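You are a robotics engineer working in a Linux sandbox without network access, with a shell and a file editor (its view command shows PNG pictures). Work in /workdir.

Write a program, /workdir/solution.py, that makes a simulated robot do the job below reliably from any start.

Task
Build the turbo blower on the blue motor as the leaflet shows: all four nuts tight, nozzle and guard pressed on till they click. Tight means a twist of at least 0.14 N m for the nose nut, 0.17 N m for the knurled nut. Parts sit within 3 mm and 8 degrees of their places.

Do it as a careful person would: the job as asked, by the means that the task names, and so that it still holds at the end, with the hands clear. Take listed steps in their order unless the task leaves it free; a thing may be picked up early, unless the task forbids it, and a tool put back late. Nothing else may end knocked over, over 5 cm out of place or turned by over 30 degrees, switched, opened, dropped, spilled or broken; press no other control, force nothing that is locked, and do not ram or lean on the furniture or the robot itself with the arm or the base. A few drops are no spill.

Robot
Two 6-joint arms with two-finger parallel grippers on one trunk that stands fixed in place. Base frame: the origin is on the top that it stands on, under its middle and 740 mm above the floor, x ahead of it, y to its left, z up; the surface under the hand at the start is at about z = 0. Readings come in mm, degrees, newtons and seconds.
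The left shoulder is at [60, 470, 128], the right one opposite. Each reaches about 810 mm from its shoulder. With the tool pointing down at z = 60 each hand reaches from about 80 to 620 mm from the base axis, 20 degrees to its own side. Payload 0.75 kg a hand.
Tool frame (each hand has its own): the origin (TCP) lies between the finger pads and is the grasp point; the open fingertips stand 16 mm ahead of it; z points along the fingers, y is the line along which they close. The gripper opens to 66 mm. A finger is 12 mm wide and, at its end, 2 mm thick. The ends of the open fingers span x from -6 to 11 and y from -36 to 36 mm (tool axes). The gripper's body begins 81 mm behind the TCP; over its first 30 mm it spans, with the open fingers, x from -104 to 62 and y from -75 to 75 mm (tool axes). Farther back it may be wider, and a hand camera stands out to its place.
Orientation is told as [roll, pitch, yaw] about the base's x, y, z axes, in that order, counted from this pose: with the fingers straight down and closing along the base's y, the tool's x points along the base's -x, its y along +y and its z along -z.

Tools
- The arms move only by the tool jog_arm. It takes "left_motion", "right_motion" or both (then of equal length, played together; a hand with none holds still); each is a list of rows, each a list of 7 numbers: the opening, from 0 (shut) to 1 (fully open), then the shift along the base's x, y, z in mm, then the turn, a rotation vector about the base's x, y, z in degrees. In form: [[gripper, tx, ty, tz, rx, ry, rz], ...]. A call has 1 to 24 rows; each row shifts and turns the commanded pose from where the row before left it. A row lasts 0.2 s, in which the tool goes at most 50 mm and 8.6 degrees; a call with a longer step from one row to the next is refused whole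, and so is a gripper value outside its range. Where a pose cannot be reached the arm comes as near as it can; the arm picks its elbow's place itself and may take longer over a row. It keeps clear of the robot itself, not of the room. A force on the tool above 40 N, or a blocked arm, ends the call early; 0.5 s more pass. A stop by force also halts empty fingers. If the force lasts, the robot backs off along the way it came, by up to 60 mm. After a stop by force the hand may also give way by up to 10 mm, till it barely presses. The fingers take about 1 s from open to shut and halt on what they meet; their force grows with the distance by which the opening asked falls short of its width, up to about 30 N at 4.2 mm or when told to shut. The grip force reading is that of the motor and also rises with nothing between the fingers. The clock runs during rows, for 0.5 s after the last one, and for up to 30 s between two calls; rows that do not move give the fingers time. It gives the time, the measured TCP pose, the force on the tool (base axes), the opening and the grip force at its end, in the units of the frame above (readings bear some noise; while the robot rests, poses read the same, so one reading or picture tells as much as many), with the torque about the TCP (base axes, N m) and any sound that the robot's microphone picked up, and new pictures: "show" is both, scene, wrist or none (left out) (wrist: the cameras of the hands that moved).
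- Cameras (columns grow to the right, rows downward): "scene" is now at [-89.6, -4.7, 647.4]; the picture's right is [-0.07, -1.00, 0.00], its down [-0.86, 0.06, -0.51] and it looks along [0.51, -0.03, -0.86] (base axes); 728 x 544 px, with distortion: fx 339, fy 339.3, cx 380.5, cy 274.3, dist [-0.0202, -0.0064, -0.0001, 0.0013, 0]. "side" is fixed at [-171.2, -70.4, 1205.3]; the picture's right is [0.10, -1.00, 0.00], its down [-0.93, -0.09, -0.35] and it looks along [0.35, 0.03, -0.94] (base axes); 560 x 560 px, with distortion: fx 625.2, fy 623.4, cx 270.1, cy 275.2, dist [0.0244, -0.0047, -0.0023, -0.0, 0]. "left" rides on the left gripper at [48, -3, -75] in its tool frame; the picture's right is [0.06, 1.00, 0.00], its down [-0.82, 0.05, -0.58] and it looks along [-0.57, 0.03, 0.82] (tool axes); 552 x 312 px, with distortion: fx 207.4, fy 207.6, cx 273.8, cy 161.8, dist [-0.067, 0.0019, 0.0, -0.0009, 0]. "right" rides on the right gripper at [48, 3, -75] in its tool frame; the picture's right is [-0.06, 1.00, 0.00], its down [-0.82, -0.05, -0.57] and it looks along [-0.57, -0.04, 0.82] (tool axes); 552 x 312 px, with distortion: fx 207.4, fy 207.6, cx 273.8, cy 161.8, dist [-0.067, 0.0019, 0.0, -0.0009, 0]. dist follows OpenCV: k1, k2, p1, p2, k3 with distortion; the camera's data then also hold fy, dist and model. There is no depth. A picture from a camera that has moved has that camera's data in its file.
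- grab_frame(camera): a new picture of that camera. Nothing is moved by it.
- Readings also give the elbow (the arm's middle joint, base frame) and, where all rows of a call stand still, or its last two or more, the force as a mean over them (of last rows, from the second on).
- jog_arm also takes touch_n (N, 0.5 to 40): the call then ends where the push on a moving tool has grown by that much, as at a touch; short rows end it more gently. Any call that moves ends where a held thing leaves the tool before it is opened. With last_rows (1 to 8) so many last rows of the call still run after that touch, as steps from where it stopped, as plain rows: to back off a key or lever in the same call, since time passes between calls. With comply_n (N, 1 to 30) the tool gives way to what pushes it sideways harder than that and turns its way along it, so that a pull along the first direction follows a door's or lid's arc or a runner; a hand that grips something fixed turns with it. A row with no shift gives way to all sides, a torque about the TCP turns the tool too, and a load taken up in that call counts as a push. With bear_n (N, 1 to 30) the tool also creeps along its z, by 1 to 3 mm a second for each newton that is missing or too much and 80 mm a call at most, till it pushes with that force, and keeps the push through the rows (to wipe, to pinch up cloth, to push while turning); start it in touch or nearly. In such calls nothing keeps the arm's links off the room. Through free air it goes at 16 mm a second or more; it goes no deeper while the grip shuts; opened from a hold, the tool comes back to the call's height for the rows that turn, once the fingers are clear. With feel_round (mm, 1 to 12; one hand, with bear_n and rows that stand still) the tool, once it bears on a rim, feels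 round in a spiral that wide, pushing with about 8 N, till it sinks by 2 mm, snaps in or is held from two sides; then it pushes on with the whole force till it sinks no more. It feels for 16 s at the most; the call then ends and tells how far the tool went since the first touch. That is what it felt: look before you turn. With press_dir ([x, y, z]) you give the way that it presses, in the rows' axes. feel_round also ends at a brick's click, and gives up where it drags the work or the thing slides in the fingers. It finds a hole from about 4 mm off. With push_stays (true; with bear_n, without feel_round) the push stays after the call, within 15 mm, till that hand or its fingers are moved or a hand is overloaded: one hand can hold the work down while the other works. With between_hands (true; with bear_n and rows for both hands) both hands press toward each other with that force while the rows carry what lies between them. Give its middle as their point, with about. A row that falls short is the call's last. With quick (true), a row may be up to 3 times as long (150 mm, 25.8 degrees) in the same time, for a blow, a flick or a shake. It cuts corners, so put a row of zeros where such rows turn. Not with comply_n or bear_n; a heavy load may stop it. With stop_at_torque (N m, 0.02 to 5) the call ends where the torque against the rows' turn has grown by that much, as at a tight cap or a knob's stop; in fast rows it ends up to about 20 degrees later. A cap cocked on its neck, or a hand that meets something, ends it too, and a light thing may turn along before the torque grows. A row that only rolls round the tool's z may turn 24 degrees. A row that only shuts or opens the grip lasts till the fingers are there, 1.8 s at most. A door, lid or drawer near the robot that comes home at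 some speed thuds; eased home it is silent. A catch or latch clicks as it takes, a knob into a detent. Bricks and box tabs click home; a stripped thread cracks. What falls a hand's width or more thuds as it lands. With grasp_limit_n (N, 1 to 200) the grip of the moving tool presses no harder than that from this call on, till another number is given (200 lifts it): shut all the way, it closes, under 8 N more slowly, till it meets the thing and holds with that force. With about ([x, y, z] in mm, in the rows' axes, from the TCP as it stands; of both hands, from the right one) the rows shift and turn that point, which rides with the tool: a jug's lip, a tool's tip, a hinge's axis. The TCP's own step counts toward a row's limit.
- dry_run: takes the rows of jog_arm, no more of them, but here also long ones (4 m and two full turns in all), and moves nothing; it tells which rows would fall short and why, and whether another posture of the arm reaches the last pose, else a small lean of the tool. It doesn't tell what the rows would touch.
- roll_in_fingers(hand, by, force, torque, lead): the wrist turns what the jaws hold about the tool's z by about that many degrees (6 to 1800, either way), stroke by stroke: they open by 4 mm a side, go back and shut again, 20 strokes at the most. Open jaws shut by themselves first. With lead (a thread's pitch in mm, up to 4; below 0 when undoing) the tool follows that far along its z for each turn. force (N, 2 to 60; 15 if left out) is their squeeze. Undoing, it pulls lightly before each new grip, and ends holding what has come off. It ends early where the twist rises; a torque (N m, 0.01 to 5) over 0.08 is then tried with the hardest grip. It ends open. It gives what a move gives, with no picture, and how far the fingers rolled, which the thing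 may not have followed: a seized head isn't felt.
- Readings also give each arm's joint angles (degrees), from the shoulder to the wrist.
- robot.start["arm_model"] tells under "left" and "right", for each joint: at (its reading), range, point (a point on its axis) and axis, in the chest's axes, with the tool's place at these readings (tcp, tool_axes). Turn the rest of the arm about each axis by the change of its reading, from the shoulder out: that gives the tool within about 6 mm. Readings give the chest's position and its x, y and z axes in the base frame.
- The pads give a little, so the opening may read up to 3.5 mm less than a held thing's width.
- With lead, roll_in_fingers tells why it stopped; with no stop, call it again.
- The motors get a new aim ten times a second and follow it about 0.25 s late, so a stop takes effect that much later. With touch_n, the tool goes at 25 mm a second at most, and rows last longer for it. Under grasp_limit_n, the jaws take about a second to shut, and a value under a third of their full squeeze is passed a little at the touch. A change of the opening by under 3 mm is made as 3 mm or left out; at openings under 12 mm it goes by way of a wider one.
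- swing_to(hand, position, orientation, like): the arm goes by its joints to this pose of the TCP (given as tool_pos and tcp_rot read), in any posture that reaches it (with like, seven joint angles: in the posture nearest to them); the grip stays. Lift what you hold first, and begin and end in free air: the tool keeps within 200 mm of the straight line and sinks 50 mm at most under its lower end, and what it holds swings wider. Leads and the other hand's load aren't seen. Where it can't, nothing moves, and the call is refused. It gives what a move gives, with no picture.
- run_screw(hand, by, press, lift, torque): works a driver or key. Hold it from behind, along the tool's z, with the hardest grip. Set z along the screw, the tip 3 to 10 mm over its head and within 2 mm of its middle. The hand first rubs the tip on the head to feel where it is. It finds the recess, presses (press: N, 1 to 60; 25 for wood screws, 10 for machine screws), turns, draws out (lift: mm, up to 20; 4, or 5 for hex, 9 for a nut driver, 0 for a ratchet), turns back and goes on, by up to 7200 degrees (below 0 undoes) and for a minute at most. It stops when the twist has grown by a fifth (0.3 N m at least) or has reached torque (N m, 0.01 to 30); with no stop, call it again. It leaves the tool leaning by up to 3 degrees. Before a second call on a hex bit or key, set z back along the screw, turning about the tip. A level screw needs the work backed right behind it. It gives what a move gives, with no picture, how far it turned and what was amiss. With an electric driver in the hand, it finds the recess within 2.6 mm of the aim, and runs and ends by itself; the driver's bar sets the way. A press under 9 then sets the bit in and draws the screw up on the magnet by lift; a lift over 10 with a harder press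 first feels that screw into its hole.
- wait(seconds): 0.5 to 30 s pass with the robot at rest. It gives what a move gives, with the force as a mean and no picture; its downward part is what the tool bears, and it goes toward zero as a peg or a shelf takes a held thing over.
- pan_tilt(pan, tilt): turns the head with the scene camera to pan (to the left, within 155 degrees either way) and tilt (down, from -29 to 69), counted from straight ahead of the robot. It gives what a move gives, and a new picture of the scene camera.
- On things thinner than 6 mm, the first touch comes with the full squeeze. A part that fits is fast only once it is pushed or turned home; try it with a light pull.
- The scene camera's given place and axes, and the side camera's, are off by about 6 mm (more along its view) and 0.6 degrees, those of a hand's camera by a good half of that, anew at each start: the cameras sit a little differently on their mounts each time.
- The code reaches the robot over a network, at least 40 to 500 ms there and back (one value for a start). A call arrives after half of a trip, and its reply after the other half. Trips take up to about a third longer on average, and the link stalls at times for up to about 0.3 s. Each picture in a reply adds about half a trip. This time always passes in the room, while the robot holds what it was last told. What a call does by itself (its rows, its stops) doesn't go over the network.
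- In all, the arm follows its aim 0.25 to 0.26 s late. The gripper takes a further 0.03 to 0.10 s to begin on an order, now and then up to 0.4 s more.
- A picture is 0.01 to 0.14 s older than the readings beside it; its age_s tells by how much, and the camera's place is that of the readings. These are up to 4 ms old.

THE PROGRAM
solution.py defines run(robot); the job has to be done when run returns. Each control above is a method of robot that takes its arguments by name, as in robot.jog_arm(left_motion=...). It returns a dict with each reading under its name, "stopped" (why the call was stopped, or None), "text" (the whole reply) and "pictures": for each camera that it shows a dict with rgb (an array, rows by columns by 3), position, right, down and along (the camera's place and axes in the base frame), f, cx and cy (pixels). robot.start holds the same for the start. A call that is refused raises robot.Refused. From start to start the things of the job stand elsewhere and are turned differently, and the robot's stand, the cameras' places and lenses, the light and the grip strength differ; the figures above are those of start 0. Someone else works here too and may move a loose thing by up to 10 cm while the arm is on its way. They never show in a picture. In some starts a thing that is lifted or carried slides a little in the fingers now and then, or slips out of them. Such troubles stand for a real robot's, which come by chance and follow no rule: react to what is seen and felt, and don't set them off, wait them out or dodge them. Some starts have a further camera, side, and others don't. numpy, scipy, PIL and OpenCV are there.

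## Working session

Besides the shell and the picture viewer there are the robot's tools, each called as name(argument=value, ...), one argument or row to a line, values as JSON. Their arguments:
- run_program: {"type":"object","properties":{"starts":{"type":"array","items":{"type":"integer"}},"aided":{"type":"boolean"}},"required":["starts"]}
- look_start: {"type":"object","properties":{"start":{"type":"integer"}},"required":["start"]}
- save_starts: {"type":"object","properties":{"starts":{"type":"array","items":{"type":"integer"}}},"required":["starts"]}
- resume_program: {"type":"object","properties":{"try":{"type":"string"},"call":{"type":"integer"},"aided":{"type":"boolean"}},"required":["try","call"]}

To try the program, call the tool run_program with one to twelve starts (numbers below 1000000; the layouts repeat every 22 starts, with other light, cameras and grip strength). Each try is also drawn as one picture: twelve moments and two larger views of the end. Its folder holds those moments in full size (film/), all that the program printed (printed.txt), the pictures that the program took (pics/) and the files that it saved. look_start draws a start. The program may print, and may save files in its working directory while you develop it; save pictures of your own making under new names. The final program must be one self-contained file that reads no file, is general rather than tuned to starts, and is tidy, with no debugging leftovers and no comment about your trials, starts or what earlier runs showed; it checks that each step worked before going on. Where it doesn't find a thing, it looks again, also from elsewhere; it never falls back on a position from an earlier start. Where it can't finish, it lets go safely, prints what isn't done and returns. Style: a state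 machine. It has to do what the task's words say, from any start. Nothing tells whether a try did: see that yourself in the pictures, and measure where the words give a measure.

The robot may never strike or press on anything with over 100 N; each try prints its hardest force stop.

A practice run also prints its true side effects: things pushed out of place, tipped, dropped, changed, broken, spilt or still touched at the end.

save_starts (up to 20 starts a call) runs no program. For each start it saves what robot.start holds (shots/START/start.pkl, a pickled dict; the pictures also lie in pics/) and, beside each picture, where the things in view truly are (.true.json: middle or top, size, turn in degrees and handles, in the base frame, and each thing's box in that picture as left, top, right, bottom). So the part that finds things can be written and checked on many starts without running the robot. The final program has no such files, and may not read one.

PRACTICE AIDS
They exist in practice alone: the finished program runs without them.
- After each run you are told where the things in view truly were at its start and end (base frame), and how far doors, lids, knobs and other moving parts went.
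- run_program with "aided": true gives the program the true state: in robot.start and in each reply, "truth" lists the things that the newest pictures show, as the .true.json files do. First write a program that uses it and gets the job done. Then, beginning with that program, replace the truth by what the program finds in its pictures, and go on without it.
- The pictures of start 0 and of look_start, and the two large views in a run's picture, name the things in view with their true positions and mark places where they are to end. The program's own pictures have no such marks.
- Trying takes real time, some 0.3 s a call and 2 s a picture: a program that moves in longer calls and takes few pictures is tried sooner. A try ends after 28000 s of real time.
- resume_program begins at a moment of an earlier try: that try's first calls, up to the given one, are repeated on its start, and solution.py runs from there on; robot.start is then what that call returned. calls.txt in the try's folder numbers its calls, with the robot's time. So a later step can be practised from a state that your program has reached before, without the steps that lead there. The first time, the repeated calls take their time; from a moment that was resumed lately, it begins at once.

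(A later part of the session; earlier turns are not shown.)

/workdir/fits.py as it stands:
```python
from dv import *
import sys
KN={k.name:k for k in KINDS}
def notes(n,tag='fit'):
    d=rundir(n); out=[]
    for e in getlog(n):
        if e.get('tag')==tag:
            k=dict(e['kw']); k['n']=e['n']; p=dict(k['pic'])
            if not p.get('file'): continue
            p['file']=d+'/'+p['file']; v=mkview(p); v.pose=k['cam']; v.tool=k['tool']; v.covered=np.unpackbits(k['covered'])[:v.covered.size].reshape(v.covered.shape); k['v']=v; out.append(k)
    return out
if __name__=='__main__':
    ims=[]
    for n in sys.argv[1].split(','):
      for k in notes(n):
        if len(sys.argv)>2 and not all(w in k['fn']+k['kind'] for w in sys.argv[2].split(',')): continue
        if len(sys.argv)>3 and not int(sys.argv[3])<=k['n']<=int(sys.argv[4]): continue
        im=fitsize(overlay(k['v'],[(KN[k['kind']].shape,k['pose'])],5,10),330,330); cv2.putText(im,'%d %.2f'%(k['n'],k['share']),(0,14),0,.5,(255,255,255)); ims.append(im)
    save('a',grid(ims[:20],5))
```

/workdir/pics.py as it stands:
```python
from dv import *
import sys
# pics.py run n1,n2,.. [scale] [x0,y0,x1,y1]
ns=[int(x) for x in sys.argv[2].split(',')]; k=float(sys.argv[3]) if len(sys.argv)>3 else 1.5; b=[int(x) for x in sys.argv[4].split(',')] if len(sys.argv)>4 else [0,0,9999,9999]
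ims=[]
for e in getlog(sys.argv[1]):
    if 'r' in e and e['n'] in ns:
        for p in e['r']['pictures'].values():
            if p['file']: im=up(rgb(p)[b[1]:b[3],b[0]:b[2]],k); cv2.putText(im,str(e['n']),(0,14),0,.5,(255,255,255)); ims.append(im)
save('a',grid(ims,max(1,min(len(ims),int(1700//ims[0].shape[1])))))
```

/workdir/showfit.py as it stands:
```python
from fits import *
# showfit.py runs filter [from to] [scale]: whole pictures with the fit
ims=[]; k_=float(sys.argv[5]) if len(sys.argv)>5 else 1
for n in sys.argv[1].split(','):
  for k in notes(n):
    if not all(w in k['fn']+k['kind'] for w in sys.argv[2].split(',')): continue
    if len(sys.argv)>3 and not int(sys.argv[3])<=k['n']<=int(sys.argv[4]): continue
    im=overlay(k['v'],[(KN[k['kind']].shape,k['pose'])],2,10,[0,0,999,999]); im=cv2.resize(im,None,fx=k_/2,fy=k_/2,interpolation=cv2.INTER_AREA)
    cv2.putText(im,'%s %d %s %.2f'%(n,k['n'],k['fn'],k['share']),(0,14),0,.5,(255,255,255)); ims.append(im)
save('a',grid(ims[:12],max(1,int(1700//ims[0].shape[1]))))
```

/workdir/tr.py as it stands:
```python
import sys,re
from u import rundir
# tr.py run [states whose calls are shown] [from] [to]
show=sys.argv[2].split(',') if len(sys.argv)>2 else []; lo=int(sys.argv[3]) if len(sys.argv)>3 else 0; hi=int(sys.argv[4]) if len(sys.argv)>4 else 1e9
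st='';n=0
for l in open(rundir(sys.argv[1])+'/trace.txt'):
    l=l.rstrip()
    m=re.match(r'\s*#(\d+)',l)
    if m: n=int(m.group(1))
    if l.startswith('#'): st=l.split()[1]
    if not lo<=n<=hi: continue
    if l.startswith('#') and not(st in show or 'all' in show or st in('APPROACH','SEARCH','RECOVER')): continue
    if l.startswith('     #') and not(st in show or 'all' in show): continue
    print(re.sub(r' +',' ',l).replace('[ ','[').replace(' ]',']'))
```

```bash
cd /workdir && python tr.py 25_1 all 262 275 | cut -c1-220 | head -40; python showfit.py 25_1 sharpen 270 305 1.5; cat dv.py | head -60; cat devtail.py devtruth.py
```

```text
 #262 l rows 2 w 41.6 gf 0 F [15. -14. 5.] rel [0.9 -1.7 0.1 0.1 -0. -0.]
 #263 l rows 2 w 41.8 gf 1 F [15. -16. 4.] rel [0.9 -0.7 -0.2 -0. 0.1 -0.]
 #264 l rows 3 w 0.0 gf 24 F [0. 0. -2.] rel [-0.6 -0.4 -2.9 -0. -0.5 0.2]
!! the fingers have not closed on the diffuser vane
#264 RECOVER diffuser vane left 10 cpu 44
 #266 l rows 3 w 18.0 gf 0 F [2. -3. -4.] at [433. 12. 24.]
 #267 l rows 8 w 18.0 gf 0 F [-2. 2. -9.] at [439. 22. 53.]
#267 NEXT diffuser vane left 10 cpu 44
#268 APPROACH diffuser vane left 10 cpu 45
 #269 l rows 19 w 66.0 gf 0 F [12. -1. 8.] at [288. 470. 293.]
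 #270 r rows 19 w 42.0 gf 0 F [-16. -14. 0.] at [451. -35. 65.]
 examine diffuser vane share 0.73 n 44 seen 1.00 [-0.3 -1.8 0.2 0.7 6.4 -0.] at [429. -5.9 1.2] TRUE c[427. -8. 3.] z[-3. 10.] yaw 82 tilt 90
#270 GRASP diffuser vane left 10 cpu 45
 #271 r rows 5 w 42.0 gf 0 F [3. 2. 4.] rel [1. -1.2 -13.9 0.4 -0.2 -0.]
 sharpen diffuser vane share 0.72 n 43 seen 1.00 [0.1 -1. -0.4 0.1 0.7 -0.] at [428.6 -5.4 0.3] TRUE c[427. -8. 3.] z[-3. 10.] yaw 82 tilt 90
 #272 r rows 4 w 42.2 gf 1 F [-1. -6. 8.] rel [-0.1 0.2 -3.1 0.1 -0.2 0.2]
 #273 r rows 2 w 42.2 gf 1 F [-7. -11. 9.] rel [-0.3 0.9 -2.7 0. -0.4 0.2]
 #274 r rows 2 w 42.0 gf 0 F [12. 2. 16.] rel [-0.7 0.8 -2.7 -0.5 -0.2 0.6]
 #275 r rows 2 w 42.0 gf 0 F [12. 1. 16.] rel [-0.6 0.7 -2.7 -0.8 -0.3 0.6]
import glob as _g
from ef import *
import ef as _ef
for _f in sorted(_g.glob('/workdir/src/[a-y]_*.py')): exec(compile(open(_f).read(),_f,'exec'))
def mkview(p): rgb(p); return View(p)
def overlay(v,items,k=4,pad=12,box=None,covered=None):
    im=up((np.clip(v.colour,0,1)*255).astype(np.uint8),k); A=[]
    for shape,T in items:
        tc=inv(v.pose)@T; e=shape.edges(inv(tc)[:3,3]); at,n=e.in_picture(v,tc); ok=v.shows(at,covered); A.append(at)
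        if ok.sum():
            o,f=find_steps(v,at,n,e.cue,1.5); good=f&(abs(o)<.8)
            draw(im,at[ok&good],k,(0,255,255),1); draw(im,at[ok&~good],k,(255,0,255),1)
    if box is None:
        A=np.vstack(A); box=[*(A.min(0)-pad),*(A.max(0)+pad)]
    b=np.clip(np.array(box),0,[v.colour.shape[1]-1,v.colour.shape[0]-1]*2).astype(int)*k
    return im[b[1]:max(b[3],b[1]+4),b[0]:max(b[2],b[0]+4)]
def fitsize(im,w,h):
    s=min(w/im.shape[1],h/im.shape[0]); return cv2.resize(im,(max(1,int(im.shape[1]*s)),max(1,int(im.shape[0]*s))),interpolation=cv2.INTER_AREA if s<1 else cv2.INTER_CUBIC)
def search_xy(v,shape,T,half,step,covered=None,yaws=(0,)):
    a=np.arange(-half,half+.01,step); best=(-9,None)
    for y in yaws:
        U=T.copy(); U[:3,:3]=rz(y)@T[:3,:3]; e=shape.edges(carry(inv(U),v.pose[:3,3])); e=e[::max(1,len(e.points)//70)]
        F=np.array([shift(x,y)@U for x in a for y in a]); s=edge_scores(v,e,F,covered)
        if s.max()>best[0]: best=(s.max(),F[s.argmax()])
    return best
import pickle, traceback, io, os, time
np.set_printoptions(precision=1,suppress=True,linewidth=200)
_G=globals()
def _named():
    d={}
    for k,v in list(_G.items()):
        if isinstance(v,type) and v.__module__==_G.get('__name__') or isinstance(v,Kind): d[id(v)]=('g',k)
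    for i,s in enumerate(STEPS):
        d.setdefault(id(s),('s',i))
        for j,x in enumerate(s.seats): d.setdefault(id(x),('seat',(i,j)))
    for s in State: d[id(s)]=('e',s.name)
    return d
class _P(pickle.Pickler):
    def persistent_id(s,o):
        if o is s.robot: return ('r',0)
        if isinstance(o,np.ndarray) and o.ndim==3 and o.size>1e5: return ('none',0)
        return s.names.get(id(o))
class _U(pickle.Unpickler):
    def persistent_load(s,p):
        return {'g':lambda:_G[p[1]],'s':lambda:STEPS[p[1]],'seat':lambda:STEPS[p[1][0]].seats[p[1][1]],'e':lambda:State[p[1]],'r':lambda:s.robot,'none':lambda:None}[p[0]]()
def dump_state(b,f):
    import gzip
    with gzip.open(f,'wb',1) as h: p=_P(h); p.robot=b.robot; p.names=_named(); p.dump({k:v for k,v in b.__dict__.items() if not callable(v) or k=='robot'})
def load_state(b,f):
    import gzip
    with gzip.open(f,'rb') as h: u=_U(h); u.robot=b.robot; b.__dict__.update(u.load())
LOG=None
_view_init=View.__init__
def _vi(s,p): _view_init(s,p); s.pic={k:v for k,v in p.items() if k!='rgb'}
View.__init__=_vi
def _true(kind,at,gate=60):
    T=[x for x in LOG.truth if TRUE_NAMES.get(x['name']) is kind and norm(np.array(x['centre'][:2])-at[:2])<gate]
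    if not T: return ''
    x=min(T,key=lambda x:norm(np.array(x['centre'])-at)); return 'TRUE c%s z%s yaw %.0f tilt %.0f'%(np.array(x['centre']),np.array(x['foot_top_z']),x['yaw'],x['tilt'])
_depth=[0]
def _logged_fit(name):
    f=_G[name]
    def g(view,*a,**k):
        _depth[0]+=1
        try: r=f(view,*a,**k)
        finally: _depth[0]-=1
        if _depth[0] or not LOG: return r
        if name=='examine': kind,fit=r; ref=a[1].pose
        else: kind,fit=a[0],r; ref=view.tool@a[1] if name=='in_hand' else a[1]
        LOG.note('fit',fn=name,kind=kind.name,pic=view.pic,cam=view.pose,tool=getattr(view,'tool',None),pose=fit.pose,share=fit.share,count=fit.count,ref=ref,covered=np.packbits(view.covered),truth=LOG.truth,both=[(x.pose,x.share) for x in getattr(fit,'both',())])
        both=getattr(fit,'both',None); mid=carry(fit.pose,kind.middle)
        print('   %s %s share %.2f n %d seen %.2f'%(name,kind.name,fit.share,fit.count,fit.seen),untwist(inv(ref)@fit.pose),'near %.2f far %.2f %s'%(both[0].share,both[1].share,untwist(inv(ref)@both[1].pose)) if both else '','at',mid,_true(kind,mid))
        return r
    _G[name]=g
for _n in ('sharpen','in_hand','examine','on_motor'): _logged_fit(_n)
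_stock=take_stock
def take_stock(room,view,level=0.0):
    before=list(room.loose); r=_stock(room,view,level); sh=lambda t:'%s%s%s'%(t.kind.name.split()[-1],'' if t.upright else '~',t.middle[:2].round().astype(int))
    d=['+'+sh(t) for t in room.loose if t not in before]+['-'+sh(t) for t in before if t not in room.loose]
    if d: print('   stock',view.pic.get('file'),*d)
    return r
_send=Arm.send
def _s(arm,rows,look=False,**o):
    try: return _send(arm,rows,look,**o)
    finally:
        b=BUILDER; extra=''
        if b.hold is not None and b.arm is arm and b.choice is not None and b.state.name not in('GRASP',): extra='rel %s'%untwist(inv(b.choice.part)@arm.tool@b.hold)
        elif b.state.name=='GRASP': extra='rel %s'%untwist(inv(b.choice.tool)@arm.tool)
        elif b.state.name in('TIGHTEN','PRESS'): extra='tips %s tw %.2f rolled %.0f'%(carry(inv(b.choice.part)@arm.tool,(1,0,14)),arm.twist,arm.rolled)
        else: extra='at %s'%arm.tool[:3,3].round()
        r=arm.reply
        print('     #%d %s rows %d w %.1f gf %.0f F %s %s %s %s'%(LOG.n,arm.side[0],len(rows),arm.width,r[arm.side+'_grip_force'],np.round(r[arm.side+'_contact_force']),extra,o or '',(r['stopped'] or '').replace('; the commanded pose is now the measured one','')[:150]),r.get('heard') or '',r.get('the %s tool went since the first touch'%arm.side,''))
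Arm.send=_s
def run(robot):
    global LOG,BUILDER
    import sys
    out=sys.stdout; sys.stdout=open('trace.txt','w',buffering=1)
    LOG=robot=Logged(robot); b=BUILDER=Dev.__new__(Dev); troubles=[]
    if CFG.get('ckpt'):
        b.robot=robot; load_state(b,CFG['ckpt']); robot.n=CFG['call']
        for a in b.arms: a.read(robot.start)
    else: b.__init__(robot)
    try:
        while b.state is not State.DONE:
            dump_state(b,'ck_%04d_%s.pkl'%(robot.n,b.state.name))
            print('#%d %s %s left %d cpu %.0f'%(robot.n,b.state.name,b.step.kind.name if b.steps else '',len(b.steps),time.process_time()))
            if b.stop(): break
            n=b.setbacks; b.state=b.one() if hasattr(b,'one') else b.advance()
            if b.setbacks>n: print('!!',b.trouble); troubles.append('#%d %s'%(robot.n,b.trouble[:40]))
    except Exception:
        traceback.print_exc(file=sys.stdout); traceback.print_exc(limit=-2,file=out)
    sys.stdout=out; print('end',b.state.name,'left',len(b.steps),'built',len(b.room.built),'calls',robot.n,troubles[:5],len(troubles))
TRUE_NAMES={'foil bearing':BEARING,'thrust collar':COLLAR,'small impeller':IMPELLER,'spacer sleeve':SLEEVE,'diffuser vane':VANE,'scroll casing':CASING,'nose nut':NOSE_NUT,'knurled nut':KNURLED_NUT,'inlet nozzle':NOZZLE,'inlet guard':GUARD}
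def true_thing(t):
    k=TRUE_NAMES[t['name']]; x,y,z=t['centre']; yaw=t['yaw']
    if k is CASING: x,y=t['handles'][0][:2]; yaw+=90
    if t['tilt']>45 and t['tilt']<135: R=rz(yaw)@k.rests[-1]
    else: R=rz(yaw)
    T=k.resting(R,x,y); T[2,3]+=t['foot_top_z'][0] if t['foot_top_z'][0]>3 or t['foot_top_z'][0]<-3 else 0
    return Thing(k,T,3)
```

View /workdir/v/a.png

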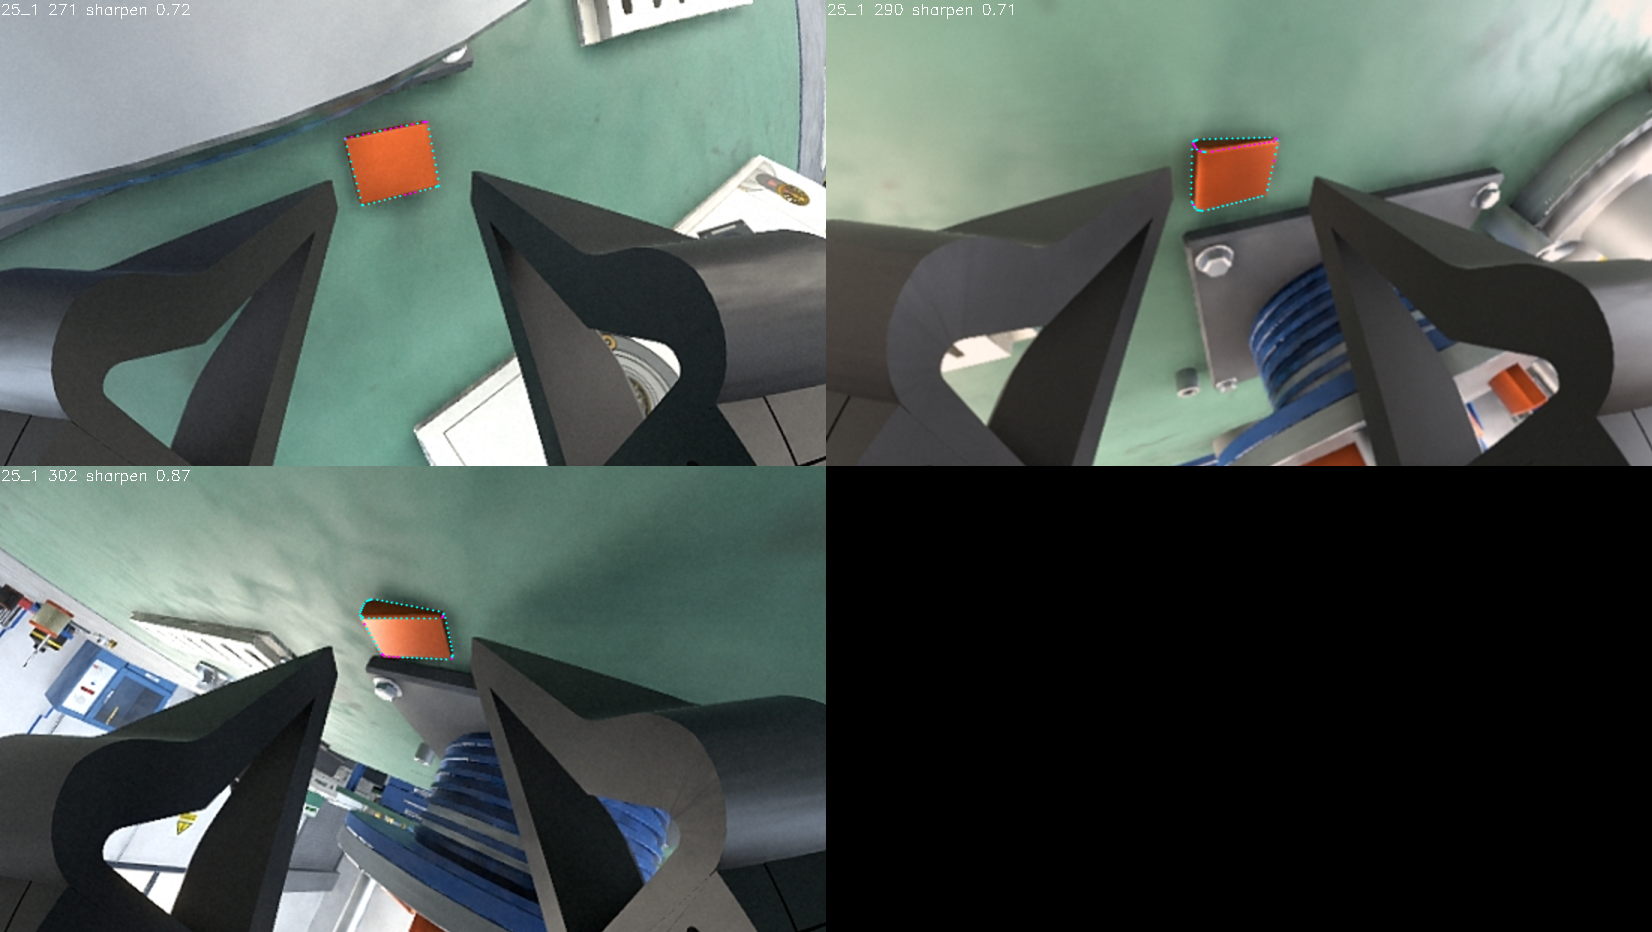

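```bash
cd /workdir && grep -n '^!!' runs/025_start5/trace.txt | cut -c1-110 | head -30; python tr.py 25_5 all 186 200 | cut -c1-230 | head -40
```

```text
132:!! the vane does not go into its slot
258:!! stopped in row 4 (left hand): the force on the tool passed its limit at 40 N (the readings are from aft
263:!! stopped in row 3 (left hand): the force on the tool passed its limit at 40 N (the readings are from aft
315:!! stopped in row 2 (left hand): the force on the tool passed its limit at 43 N (the readings are from aft
334:!! stopped in row 1 (left hand): the force on the tool passed its limit at 43 N (the readings are from aft
354:!! stopped in row 2 (left hand): the force on the tool passed its limit at 50 N (the readings are from aft
400:!! stopped in row 2 (right hand): the force on the tool passed its limit at 62 N (the readings are from af
413:!! stopped in row 2 (right hand): the force on the tool passed its limit at 49 N (the readings are from af
429:!! stopped in row 2 (right hand): the force on the tool passed its limit at 40 N (the readings are from af
441:!! stopped in row 2 (right hand): the force on the tool passed its limit at 40 N (the readings are from af
516:!! stopped in row 2 (left hand): the force on the tool passed its limit at 40 N (the readings are from aft
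528:!! stopped in row 2 (left hand): the force on the tool passed its limit at 40 N (the readings are from aft
552:!! stopped in row 2 (left hand): the force on the tool passed its limit at 40 N (the readings are from aft
570:!! stopped in row 2 (left hand): the force on the tool passed its limit at 40 N (the readings are from aft
620:!! stopped in row 2 (left hand): the force on the tool passed its limit at 40 N (the readings are from aft
709:!! stopped in row 2 (left hand): the force on the tool passed its limit at 40 N (the readings are from aft
736:!! stopped in row 2 (left hand): the force on the tool passed its limit at 50 N (the readings are from aft
 #186 l rows 2 w 6.1 gf 33 F [-10. 20. -0.] rel [0.6 0.5 -1.7 -0.2 -0.2 -0.2]
#186 RELEASE diffuser vane left 13 cpu 36
 #187 l rows 3 w 14.8 gf 0 F [-2. 3. -2.] at [323. -51. 104.]
 #188 l rows 4 w 14.8 gf 0 F [-0. 0. -9.] at [323. -50. 121.]
#188 CHECK diffuser vane left 13 cpu 36
 #189 l rows 1 w 14.8 gf 0 F [1. -1. -8.] at [323. -50. 122.]
 on_motor diffuser vane share 0.65 n 45 seen 0.93 [-0.7 0.5 -0.7 -0.1 0. -1.5] near 0.65 far 0.87 [-1.5 -1.5 -0.8 -4.4 4.9 -0.6] at [325.4 -51.9 87.1] TRUE c[320. -52. 88.] z[76. 100.] yaw -31 tilt 0
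#189 NEXT diffuser vane left 12 cpu 36
#190 APPROACH diffuser vane left 12 cpu 38
 #191 l rows 20 w 56.2 gf 0 F [-9. 19. -2.] at [308. -42. 138.] stopped in row 4 (left hand): the force on the tool passed its limit at 40 N (the readings are from after the stop)
!! stopped in row 4 (left hand): the force on the tool passed its limit at 40 N (the readings are from after the stop); the commanded pose is now the measured one
#191 RECOVER diffuser vane left 12 cpu 38
#192 NEXT diffuser vane left 12 cpu 38
#193 APPROACH diffuser vane left 12 cpu 40
 #195 l rows 20 w 65.7 gf 0 F [-5. 17. -9.] at [302. -42. 138.] stopped in row 3 (left hand): the force on the tool passed its limit at 40 N (the readings are from after the stop)
!! stopped in row 3 (left hand): the force on the tool passed its limit at 40 N (the readings are from after the stop); the commanded pose is now the measured one
#195 RECOVER diffuser vane left 12 cpu 40
#196 NEXT diffuser vane left 12 cpu 40
#197 APPROACH diffuser vane left 12 cpu 42
 #199 l rows 22 w 66.1 gf 0 F [11. -1. 6.] at [289. 470. 292.]
 #200 r rows 18 w 18.2 gf 0 F [-20. -22. -4.] at [444. -73. 81.]
 examine diffuser vane share 0.71 n 47 seen 1.00 [1.3 0.3 -0.1 -0. -0.1 -5.8] at [435.6 -76.3 11.7] TRUE c[430. -75. 12.] z[0. 24.] yaw -170 tilt 0
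#200 GRASP diffuser vane left 12 cpu 42
```

```bash
cd /workdir && python tr.py 25_5 INSERT,PRESS,CHECK 28 62 | cut -c1-230 | head -50
```

```text
 stock pics/052_scene.png +casing[445 -424] +impeller[213 188] +guard[560 -158] +nozzle[318 -173] +collar[126 95] +vane[383 420] +vane[453 185] +vane[443 140] +vane[233 104] +vane[288 468] +bearing[223 407] +bearing[232 53] +nut[1
 stock pics/007_left.png +vane[436 -77] +nut[473 -17]
 stock pics/047_right.png +vane[424 -6]
#36 APPROACH foil bearing left 18 cpu 21
 examine foil bearing share 0.72 n 95 seen 1.00 [-0.4 -0.1 -1.3 0.1 -0.2 0.] at [223.2 408. 9.7] TRUE c[219. 409. 11.] z[0. 22.] yaw 39 tilt 0
 sharpen foil bearing share 0.75 n 100 seen 1.00 [0.7 0.1 -1. 0.1 -0.3 0.] at [223.8 408. 8.7] TRUE c[219. 409. 11.] z[0. 22.] yaw 39 tilt 0
 in_hand foil bearing share 0.61 n 81 seen 1.00 [0.1 0.2 -0.5 0.1 -0.5 0.3] near 0.61 far 0.72 [5.5 -0.5 -7.6 -1.4 -7.4 0.7] at [233. 405.7 65.7] TRUE c[228. 407. 68.] z[56. 79.] yaw 39 tilt 1
 in_hand foil bearing share 0.79 n 104 seen 1.00 [-0.2 0.1 -0.1 0.1 0. 0.1] near 0.79 far 0.80 [-0.2 0.1 -0.2 0.1 0. 0.1] at [326. -1.3 174.9] TRUE c[321. 0. 177.] z[166. 188.] yaw 130 tilt 1
#43 INSERT foil bearing left 18 cpu 22
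 #44 l rows 3 w 25.1 gf 13 F [16. -26. 7.] rel [-0.3 0.2 106.7 0.5 -0.4 -0.]
 #45 l rows 2 w 25.1 gf 13 F [-3. 6. -2.] rel [-0.6 -0.3 115.5 0.2 -0.1 -0.1]
 #46 l rows 2 w 25.1 gf 12 F [17. -26. 7.] rel [0.2 -0.1 108.3 0.3 -0.5 -0.]
 #47 l rows 2 w 25.1 gf 13 F [-9. 15. -10.] rel [0.4 0.2 109.2 0.4 -0.5 0.1]
 #48 l rows 8 w 25.1 gf 13 F [16. -23. 5.] rel [0.4 0.6 101.2 0.4 -0.7 -0.2]
 in_hand foil bearing share 0.74 n 98 seen 1.00 [-0. 0. 0.1 -0. 0.1 -0.1] near 0.74 far 0.75 [-0.1 0. 0.2 -0. 0.1 -0.] at [325.2 -1.2 160.3] TRUE c[320. 0. 162.] z[151. 173.] yaw 129 tilt 1
 #49 l rows 11 w 25.1 gf 13 F [1. -3. 7.] rel [-0.9 0.4 48.1 0.1 -0. -0.3]
 #50 l rows 10 w 25.1 gf 13 F [-0. -1. 9.] rel [-0.8 0.7 8. 0.2 -0.2 -0.2]
#50 PRESS foil bearing left 18 cpu 22
 #51 l rows 3 w 34.2 gf 0 F [7. -10. 2.] rel [-1.1 0.6 7.4 0.2 0. -0.2]
 #52 l rows 5 w 34.2 gf 0 F [-1. -0. -9.] tips [-2.8 0.9 42.8] tw -0.00 rolled -131
 #53 l rows 3 w 16.3 gf 0 F [2. -1. -6.] tips [-4.1 0.6 46.2] tw 0.02 rolled -131
 #54 l rows 2 w 16.3 gf 0 F [12. -22. 1.] tips [-0.5 0.8 35.6] tw -0.00 rolled -131
 #55 l rows 2 w 16.3 gf 0 F [-12. 19. -4.] tips [-1.8 0.4 39.1] tw -0.02 rolled -131
 #56 l rows 5 w 16.7 gf 0 F [6. -9. 15.] tips [-4.2 -0. 31.2] tw 0.03 rolled -131
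 #57 l rows 8 w 16.7 gf 0 F [3. -4. 15.] tips [-4.3 -0. 31.2] tw 0.03 rolled -131 {'bear_n': 8, 'press_dir': [0, 0, -1]}
 #58 l rows 8 w 16.7 gf 1 F [2. -2. 17.] tips [-4.6 -0.2 31.3] tw 0.02 rolled -130 {'bear_n': 14, 'press_dir': [0, 0, -1]}
 #59 l rows 8 w 17.1 gf 2 F [5. -5. 25.] tips [-5. -0.5 31.2] tw 0.00 rolled -130 {'bear_n': 19, 'press_dir': [0, 0, -1]}
 #60 l rows 8 w 17.5 gf 3 F [6. -7. 28.] tips [-6. -0.8 29.4] tw 0.02 rolled -130 {'bear_n': 23, 'press_dir': [0, 0, -1]}
 #61 l rows 8 w 17.5 gf 3 F [4. -3. 32.] tips [-6.1 -0.9 29.1] tw 0.02 rolled -130 {'bear_n': 26, 'press_dir': [0, 0, -1]}
 #62 l rows 8 w 17.9 gf 4 F [2. -1. 35.] tips [-6.4 -0.9 28.] tw 0.04 rolled -130 {'bear_n': 28, 'press_dir': [0, 0, -1]}
```

```bash
cd /workdir && python tr.py 25_5 INSERT,PRESS,CHECK,RELEASE 62 82 | cut -c1-230 | head -30; for s in 0 2 3 4 6 7 1; do echo == $s; python tr.py 25_$s PRESS,CHECK 28 75 | grep -v 'stock\|examine\|sharpen\|in_hand' | cut -c1-200 | grep -B0 -A12 'PRESS foil' | grep 'tips\|on_motor' | tail -4; done; python pics.py 25_5 48,66,67,68,69 1.5
```

```text
 #62 l rows 8 w 17.9 gf 4 F [2. -1. 35.] tips [-6.4 -0.9 28.] tw 0.04 rolled -130 {'bear_n': 28, 'press_dir': [0, 0, -1]}
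 #63 l rows 8 w 17.9 gf 5 F [3. -0. 37.] tips [-7.2 -1. 26.] tw 0.05 rolled -130 {'bear_n': 30, 'press_dir': [0, 0, -1]}
#63 RELEASE foil bearing left 18 cpu 22
 #64 l rows 12 w 16.3 gf 0 F [-11. 20. -7.] at [326. 0. 149.]
#64 CHECK foil bearing left 18 cpu 22
 #65 l rows 1 w 16.3 gf 0 F [-11. 18. -5.] at [326. 0. 149.]
 on_motor foil bearing share 0.61 n 78 seen 0.95 [-1.9 0.3 -0. -0.1 -0.7 0.] near 0.61 far 0.70 [-1.8 0.2 8.4 -0.5 -2.2 -0.] at [325.5 -2.7 59.] TRUE c[320. 0. 62.] z[50. 73.] yaw 135 tilt 3
#66 APPROACH thrust collar left 17 cpu 24
 examine thrust collar share 0.87 n 155 seen 1.00 [0.2 -0.1 -1.6 0. 0.1 -0.] at [127.4 96.7 6.2] TRUE c[121. 98. 8.] z[0. 16.] yaw 174 tilt 0
 sharpen thrust collar share 0.86 n 153 seen 0.99 [-0.3 -0.1 -1.1 0.1 0.2 -0.] at [127.2 96.6 5.] TRUE c[121. 98. 8.] z[0. 16.] yaw 174 tilt 0
 in_hand thrust collar share 0.69 n 110 seen 0.88 [1. 0.2 -1.2 -1.1 0.8 0.2] near 0.69 far 0.71 [0.9 0.1 -1.7 -1.8 1.1 0.4] at [124.3 94.1 55.4] TRUE c[119. 95. 58.] z[50. 66.] yaw 174 tilt 0
 in_hand thrust collar share 0.63 n 96 seen 0.85 [-0.1 -0. -0.3 -0.6 0. 0.4] near 0.63 far 0.63 [-0.1 -0.1 -0.4 -0.8 0. 0.5] at [324. -1.8 169.5] TRUE c[319. -1. 171.] z[163. 179.] yaw 173 tilt 1
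#76 INSERT thrust collar left 17 cpu 25
 #77 r rows 3 w 20.9 gf 33 F [14. 26. 7.] rel [-0.4 -0.8 85.7 -0.6 0.1 -0.1]
 #78 r rows 2 w 20.9 gf 33 F [-12. -22. -10.] rel [-0.4 0. 91.6 -0.2 0.3 -0.2]
 #79 r rows 8 w 20.9 gf 33 F [13. 24. 7.] rel [0.5 0.5 78.6 -0.4 0.2 -0.1]
 in_hand thrust collar share 0.70 n 108 seen 0.85 [0. -0. -0. -0.1 -0. 0.1] near 0.70 far 0.68 [-0. -0. -0.2 2.1 0.7 -1.4] at [325.2 -0.4 156.2] TRUE c[320. 0. 158.] z[150. 166.] yaw 173 tilt 1
 #80 r rows 11 w 20.9 gf 33 F [2. 2. 6.] rel [1.5 1.2 24.4 -0.3 0. 0.]
 #81 r rows 2 w 20.9 gf 33 F [12. 20. -0.] rel [-0.2 0.2 22.3 -0.4 0.3 -0.1]
 #82 r rows 6 w 20.9 gf 33 F [2. 3. 9.] rel [-0. -0.2 1.2 -0.1 -0.2 -0.2]
#82 RELEASE thrust collar left 17 cpu 25
== 0
 #57 l rows 8 w 17.5 gf 1 F [2. -0. 23.] tips [-2.5 -6.3 29.6] tw 0.00 rolled -143 {'bear_n': 19, 'press_dir': [0, 0, -1]}
 #58 l rows 8 w 17.5 gf 1 F [2. -1. 25.] tips [-3.2 -8.9 27.8] tw 0.04 rolled -143 {'bear_n': 23, 'press_dir': [0, 0, -1]}
 #59 l rows 8 w 17.8 gf 2 F [3. 0. 32.] tips [-3.4 -11.4 23.8] tw 0.03 rolled -143 {'bear_n': 26, 'press_dir': [0, 0, -1]}
 on_motor foil bearing share 0.57 n 43 seen 0.81 [-0.6 -0.7 -0. 0.1 -0.2 0.] near 0.57 far 0.57 [-0.4 -0.6 6.9 0.3 -0.4 -0.] at [318.6 -49.3 59.] TRUE c[320. -50. 59.] z[48. 71.] yaw 31 tilt 2
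== 2
 #53 l rows 4 w 17.8 gf 0 F [1. -3. 6.] tips [2.8 0. 24.1] tw -0.00 rolled -60
 #54 l rows 8 w 17.6 gf 0 F [2. -4. 15.] tips [2.7 0.2 22.7] tw -0.03 rolled -60 {'bear_n': 8, 'press_dir': [0, 0, -1]}
 on_motor foil bearing share 0.59 n 79 seen 1.00 [-1.9 -0.4 -0.1 0.3 -0.7 0.] near 0.59 far 0.70 [-1.9 -0.7 8.2 -0.7 -2.8 0.] at [269.4 50.2 58.9] TRUE c[270. 50. 59.] z[48. 70.] yaw -143 tilt 0
 on_motor thrust collar share 0.89 n 166 seen 1.00 [-0.5 0.4 -0.3 -0.3 -0.3 0.] near 0.89 far 0.88 [-0.4 0.4 -0.9 -0.5 -0.5 -0.] at [272. 51. 77.5] TRUE c[270. 50. 78.] z[70. 86.] yaw -4 tilt 0
== 3
 #55 l rows 2 w 17.1 gf 0 F [1. -2. 5.] tips [-2.2 0.8 29.5] tw 0.03 rolled 150
 #56 l rows 4 w 16.8 gf 0 F [4. -8. 13.] tips [-2. 1.4 22.7] tw -0.01 rolled 149
 #57 l rows 8 w 16.8 gf 0 F [6. -8. 16.] tips [-1.9 1.3 22.7] tw 0.02 rolled 150 {'bear_n': 8, 'press_dir': [0, 0, -1]}
 on_motor foil bearing share 0.56 n 75 seen 1.00 [-0.5 -1. -0.1 0.1 0.2 0.] near 0.56 far 0.61 [2.2 -1.6 8.3 1.5 2.3 0.] at [323.8 50.1 58.9] TRUE c[320. 50. 59.] z[48. 70.] yaw 125 tilt 0
== 4
 #64 l rows 8 w 18.4 gf 0 F [1. -1. 17.] tips [1.7 0.9 30.4] tw -0.02 rolled 144 {'bear_n': 14, 'press_dir': [0, 0, -1]}
 #65 l rows 8 w 18.6 gf 1 F [1. -3. 24.] tips [1.5 1. 29.1] tw 0.07 rolled 144 {'bear_n': 19, 'press_dir': [0, 0, -1]}
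 #66 l rows 8 w 18.7 gf 1 F [0. -2. 27.] tips [1.3 1. 27.] tw -0.01 rolled 144 {'bear_n': 23, 'press_dir': [0, 0, -1]}
 #67 l rows 8 w 18.6 gf 1 F [2. -6. 35.] tips [-1.3 2.4 23.4] tw -0.02 rolled 144 {'bear_n': 26, 'press_dir': [0, 0, -1]}
== 6
 #70 r rows 2 w 18.2 gf 0 F [0. 2. 6.] tips [2.8 -1.2 31.4] tw -0.02 rolled 61
 #71 r rows 4 w 18.2 gf 0 F [3. 6. 18.] tips [3.1 -1. 23.1] tw 0.02 rolled 61
 #72 r rows 8 w 17.9 gf 0 F [4. 7. 14.] tips [3.1 -1. 23.1] tw -0.01 rolled 61 {'bear_n': 8, 'press_dir': [0, 0, -1]}
 on_motor foil bearing share 0.57 n 76 seen 1.00 [-1.7 0.4 -0.2 -0.2 -0.7 0.] near 0.57 far 0.66 [-1.7 0.3 7. -0.1 -2.6 0.] at [269.3 -99.9 58.8] TRUE c[270. -100. 59.] z[48. 70.] yaw -35 tilt 0
== 7
 #63 l rows 8 w 17.8 gf 2 F [2. 1. 16.] tips [1.7 -0.3 28.2] tw 0.01 rolled -58 {'bear_n': 8, 'press_dir': [0, 0, -1]}
 #64 l rows 8 w 17.8 gf 1 F [2. -1. 18.] tips [1.6 -0.6 27.7] tw -0.02 rolled -58 {'bear_n': 14, 'press_dir': [0, 0, -1]}
 #65 l rows 8 w 17.8 gf 2 F [0. 3. 22.] tips [1.8 -0.5 23.5] tw 0.02 rolled -58 {'bear_n': 19, 'press_dir': [0, 0, -1]}
 on_motor foil bearing share 0.61 n 83 seen 1.00 [-1.7 -0. 0. -0. -0.9 0.] near 0.61 far 0.63 [-1.8 -0. 8. 0.2 -2.1 -0.] at [320.4 96.7 59.] TRUE c[320. 100. 59.] z[48. 71.] yaw -11 tilt 1
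== 1
 #62 l rows 8 w 18.7 gf 0 F [4. -6. 13.] tips [4.5 3. 31.4] tw 0.00 rolled -147 {'bear_n': 8, 'press_dir': [0, 0, -1]}
 #63 l rows 8 w 18.9 gf 0 F [8. -11. 19.] tips [5.6 4.2 28.9] tw 0.02 rolled -147 {'bear_n': 14, 'press_dir': [0, 0, -1]}
 #64 l rows 8 w 16.3 gf 0 F [6. -7. 20.] tips [7.1 4.7 23.8] tw -0.01 rolled -146 {'bear_n': 19, 'press_dir': [0, 0, -1]}
 on_motor foil bearing share 0.61 n 51 seen 0.85 [1. 0.5 0. 0. 0. -0.] near 0.61 far 0.60 [0.8 0.1 1.2 -0.7 0.3 0.] at [321.1 -49.6 59.] TRUE c[320. -50. 59.] z[48. 70.] yaw 123 tilt 0
```

View /workdir/v/a.png

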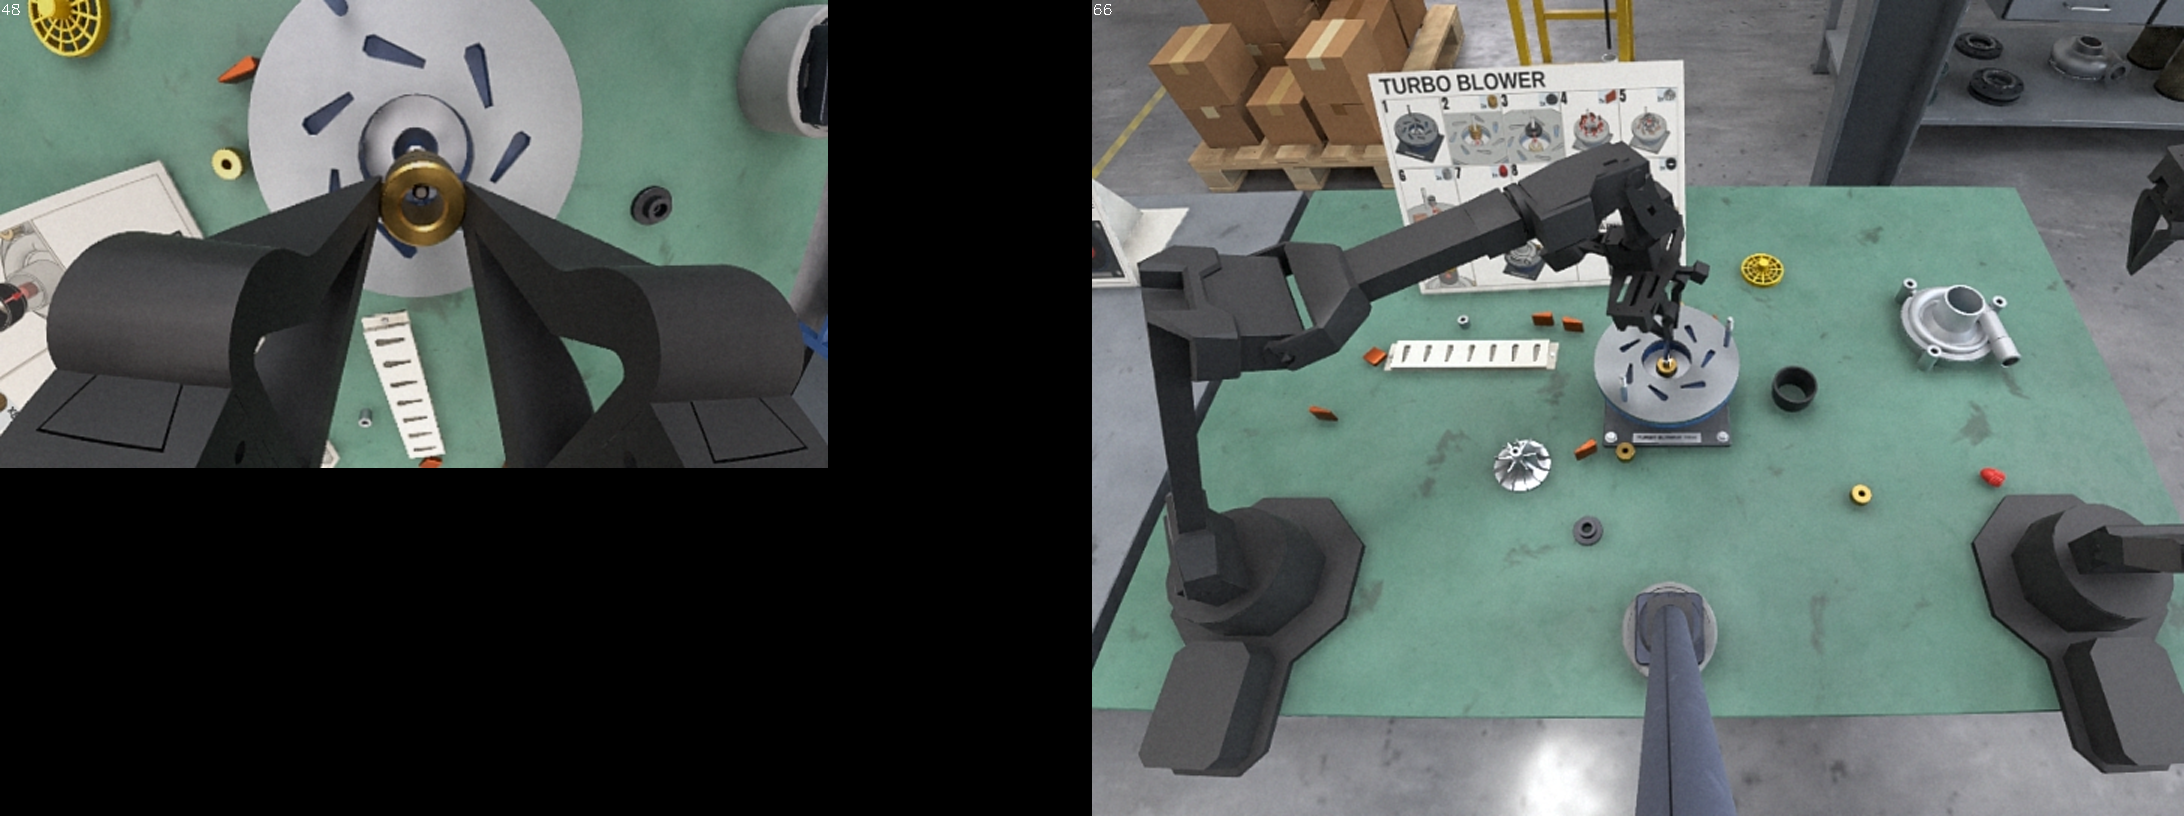

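```bash
cd /workdir && for n in 315 354 400 413 516 620 736; do sed -n "$((n-4)),$((n-1))p" runs/025_start5/trace.txt | sed 's/  */ /g' | cut -c1-170; echo; done; echo ==== 6; grep -n '^!!' runs/025_start6/trace.txt | cut -c1-110 | head -30;  echo ==== 7; grep -n '^!!' runs/025_start7/trace.txt | cut -c1-110 | head -30
```

```text
 #232 l rows 2 w 41.8 gf 0 F [-7. 11. 22.] rel [ 2.1 -3.4 -2.4 0.9 0.8 -0.2] 
 #233 l rows 2 w 41.8 gf 0 F [-9. 15. 23.] rel [ 2.3 -3.5 -2.5 0.8 0.6 -0.7] 
 #234 l rows 2 w 42.6 gf 2 F [-2. 19. 25.] rel [ 2.2 -3. -2.5 0.7 0.4 0.1] 
 #235 l rows 2 w 41.8 gf 0 F [-5. -2. 1.] rel [ 2.1 -3.4 -2.6 0.8 0.5 0.2] stopped in row 2 (left hand): the force on the tool passed its limit at 43 N (the readings are 

 #261 l rows 2 w 41.0 gf 0 F [-16. 10. 23.] rel [ 2.3 -1.6 -1.5 0.6 0.3 -0.3] 
 #262 l rows 2 w 41.0 gf 0 F [-7. 16. 32.] rel [ 2.1 -1.5 -1.3 0.7 0.7 -0.1] 
 #263 l rows 2 w 42.2 gf 1 F [-16. 7. 26.] rel [ 2.3 -0.7 -2.3 0.5 0.5 0.3] 
 #264 l rows 2 w 41.4 gf 0 F [-0. -2. 1.] rel [ 2.2 -1.1 -2.2 0.6 0.9 0.5] stopped in row 2 (left hand): the force on the tool passed its limit at 50 N (the readings are 

 #292 r rows 2 w 42.6 gf 1 F [-11. 2. 21.] rel [ 0.2 -0.5 -1.6 0.2 0.4 0.1] 
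 #293 r rows 2 w 42.9 gf 3 F [-16. -1. 30.] rel [ 0.3 -0.7 -1.5 0.3 0.6 0.4] 
 #294 r rows 2 w 42.9 gf 3 F [-21. 1. 35.] rel [ 0.2 -0.7 -1.5 0.4 0.7 0.4] 
 #295 r rows 2 w 42.6 gf 1 F [-5. -2. 7.] rel [ 0.3 -0.4 -1.6 0.4 0.8 0.4] stopped in row 2 (right hand): the force on the tool passed its limit at 62 N (the readings are

 sharpen diffuser vane share 0.91 n 72 seen 1.00 [-0.2 -0.4 1.3 0.1 -0.4 -0. ] at [ 306.5 -305.2 4.2] TRUE c[ 301. -304. 3.] z[-3. 10.] yaw 73 tilt 90
 #302 r rows 4 w 42.2 gf 1 F [-16. -8. 18.] rel [ 0.2 1.3 -3.2 -0.1 0. -0.1] 
 #303 r rows 2 w 42.6 gf 1 F [-16. 2. 24.] rel [-0.8 2.5 -1.8 -0.6 -0.4 0. ] 
 #304 r rows 2 w 41.8 gf 0 F [ 0. -5. -0.] rel [-0.9 2.5 -1.2 -1.2 -0.6 -0.5] stopped in row 2 (right hand): the force on the tool passed its limit at 49 N (the readings 

 #373 l rows 4 w 41.4 gf 0 F [-15. 7. 23.] rel [ 1.4 -1.6 -2.7 0.4 0.7 -0.3] 
 #374 l rows 2 w 41.0 gf 0 F [-14. 12. 30.] rel [ 1.5 -1.8 -2.1 0.7 1.2 0. ] 
 #375 l rows 2 w 41.4 gf 0 F [-28. 8. 26.] rel [ 1.8 -1.3 -2. 0.5 0.5 -0.1] 
 #376 l rows 2 w 41.8 gf 0 F [-4. -1. 1.] rel [ 2.2 -1.1 -2. 0.5 0.6 -0.3] stopped in row 2 (left hand): the force on the tool passed its limit at 40 N (the readings are 

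 #438 l rows 4 w 41.4 gf 0 F [-0. 5. 21.] rel [ 0.7 -0.5 -2.3 0.1 0.2 0.1] 
 #439 l rows 2 w 41.0 gf 0 F [-12. 7. 26.] rel [ 0.7 -0.3 -2.3 -0. 0.2 0.1] 
 #440 l rows 2 w 41.0 gf 0 F [-22. 7. 29.] rel [ 0.5 -0.2 -2.3 0. 0.1 -0.3] 
 #441 l rows 2 w 41.4 gf 0 F [0. 0. 4.] rel [ 0.2 -0.4 -2.4 -0.1 0.1 -0.8] stopped in row 2 (left hand): the force on the tool passed its limit at 40 N (the readings are 

 #504 l rows 4 w 41.4 gf 0 F [-1. 5. 19.] rel [-0.9 -2.1 -3.5 0. -0.3 -0.1] 
 #505 l rows 2 w 41.0 gf 0 F [-5. 11. 29.] rel [-0.8 -2.4 -3.2 0.2 -0.1 -0.7] 
 #506 l rows 2 w 41.0 gf 0 F [-8. 15. 35.] rel [-0.6 -2.5 -3. 0.4 0. -1. ] 
 #507 l rows 2 w 41.4 gf 0 F [-0. -0. 3.] rel [-0.6 -2.1 -3.3 0.4 0.1 -1.1] stopped in row 2 (left hand): the force on the tool passed its limit at 50 N (the readings are

==== 6
150:!! the vane does not go into its slot
407:!! the vane does not go into its slot
480:!! the vane does not go into its slot
495:!! the vane does not go into its slot
536:!! the vane does not go into its slot
551:!! the vane does not go into its slot
582:!! the fingers have not closed on the diffuser vane
591:!! no clear way for the right arm
596:!! no clear way for the right arm
600:!! no clear way for the right arm
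==== 7
323:!! the vane does not go into its slot
689:!! stopped in row 9 (left hand): the force on the tool passed its limit at 60 N (the readings are from aft
695:!! no clear way for the left arm
700:!! no clear way for the left arm
705:!! no clear way for the left arm
710:!! no clear way for the left arm
735:!! the knurled nut does not go in
748:!! the knurled nut does not go in
792:!! the knurled nut does not go in
```

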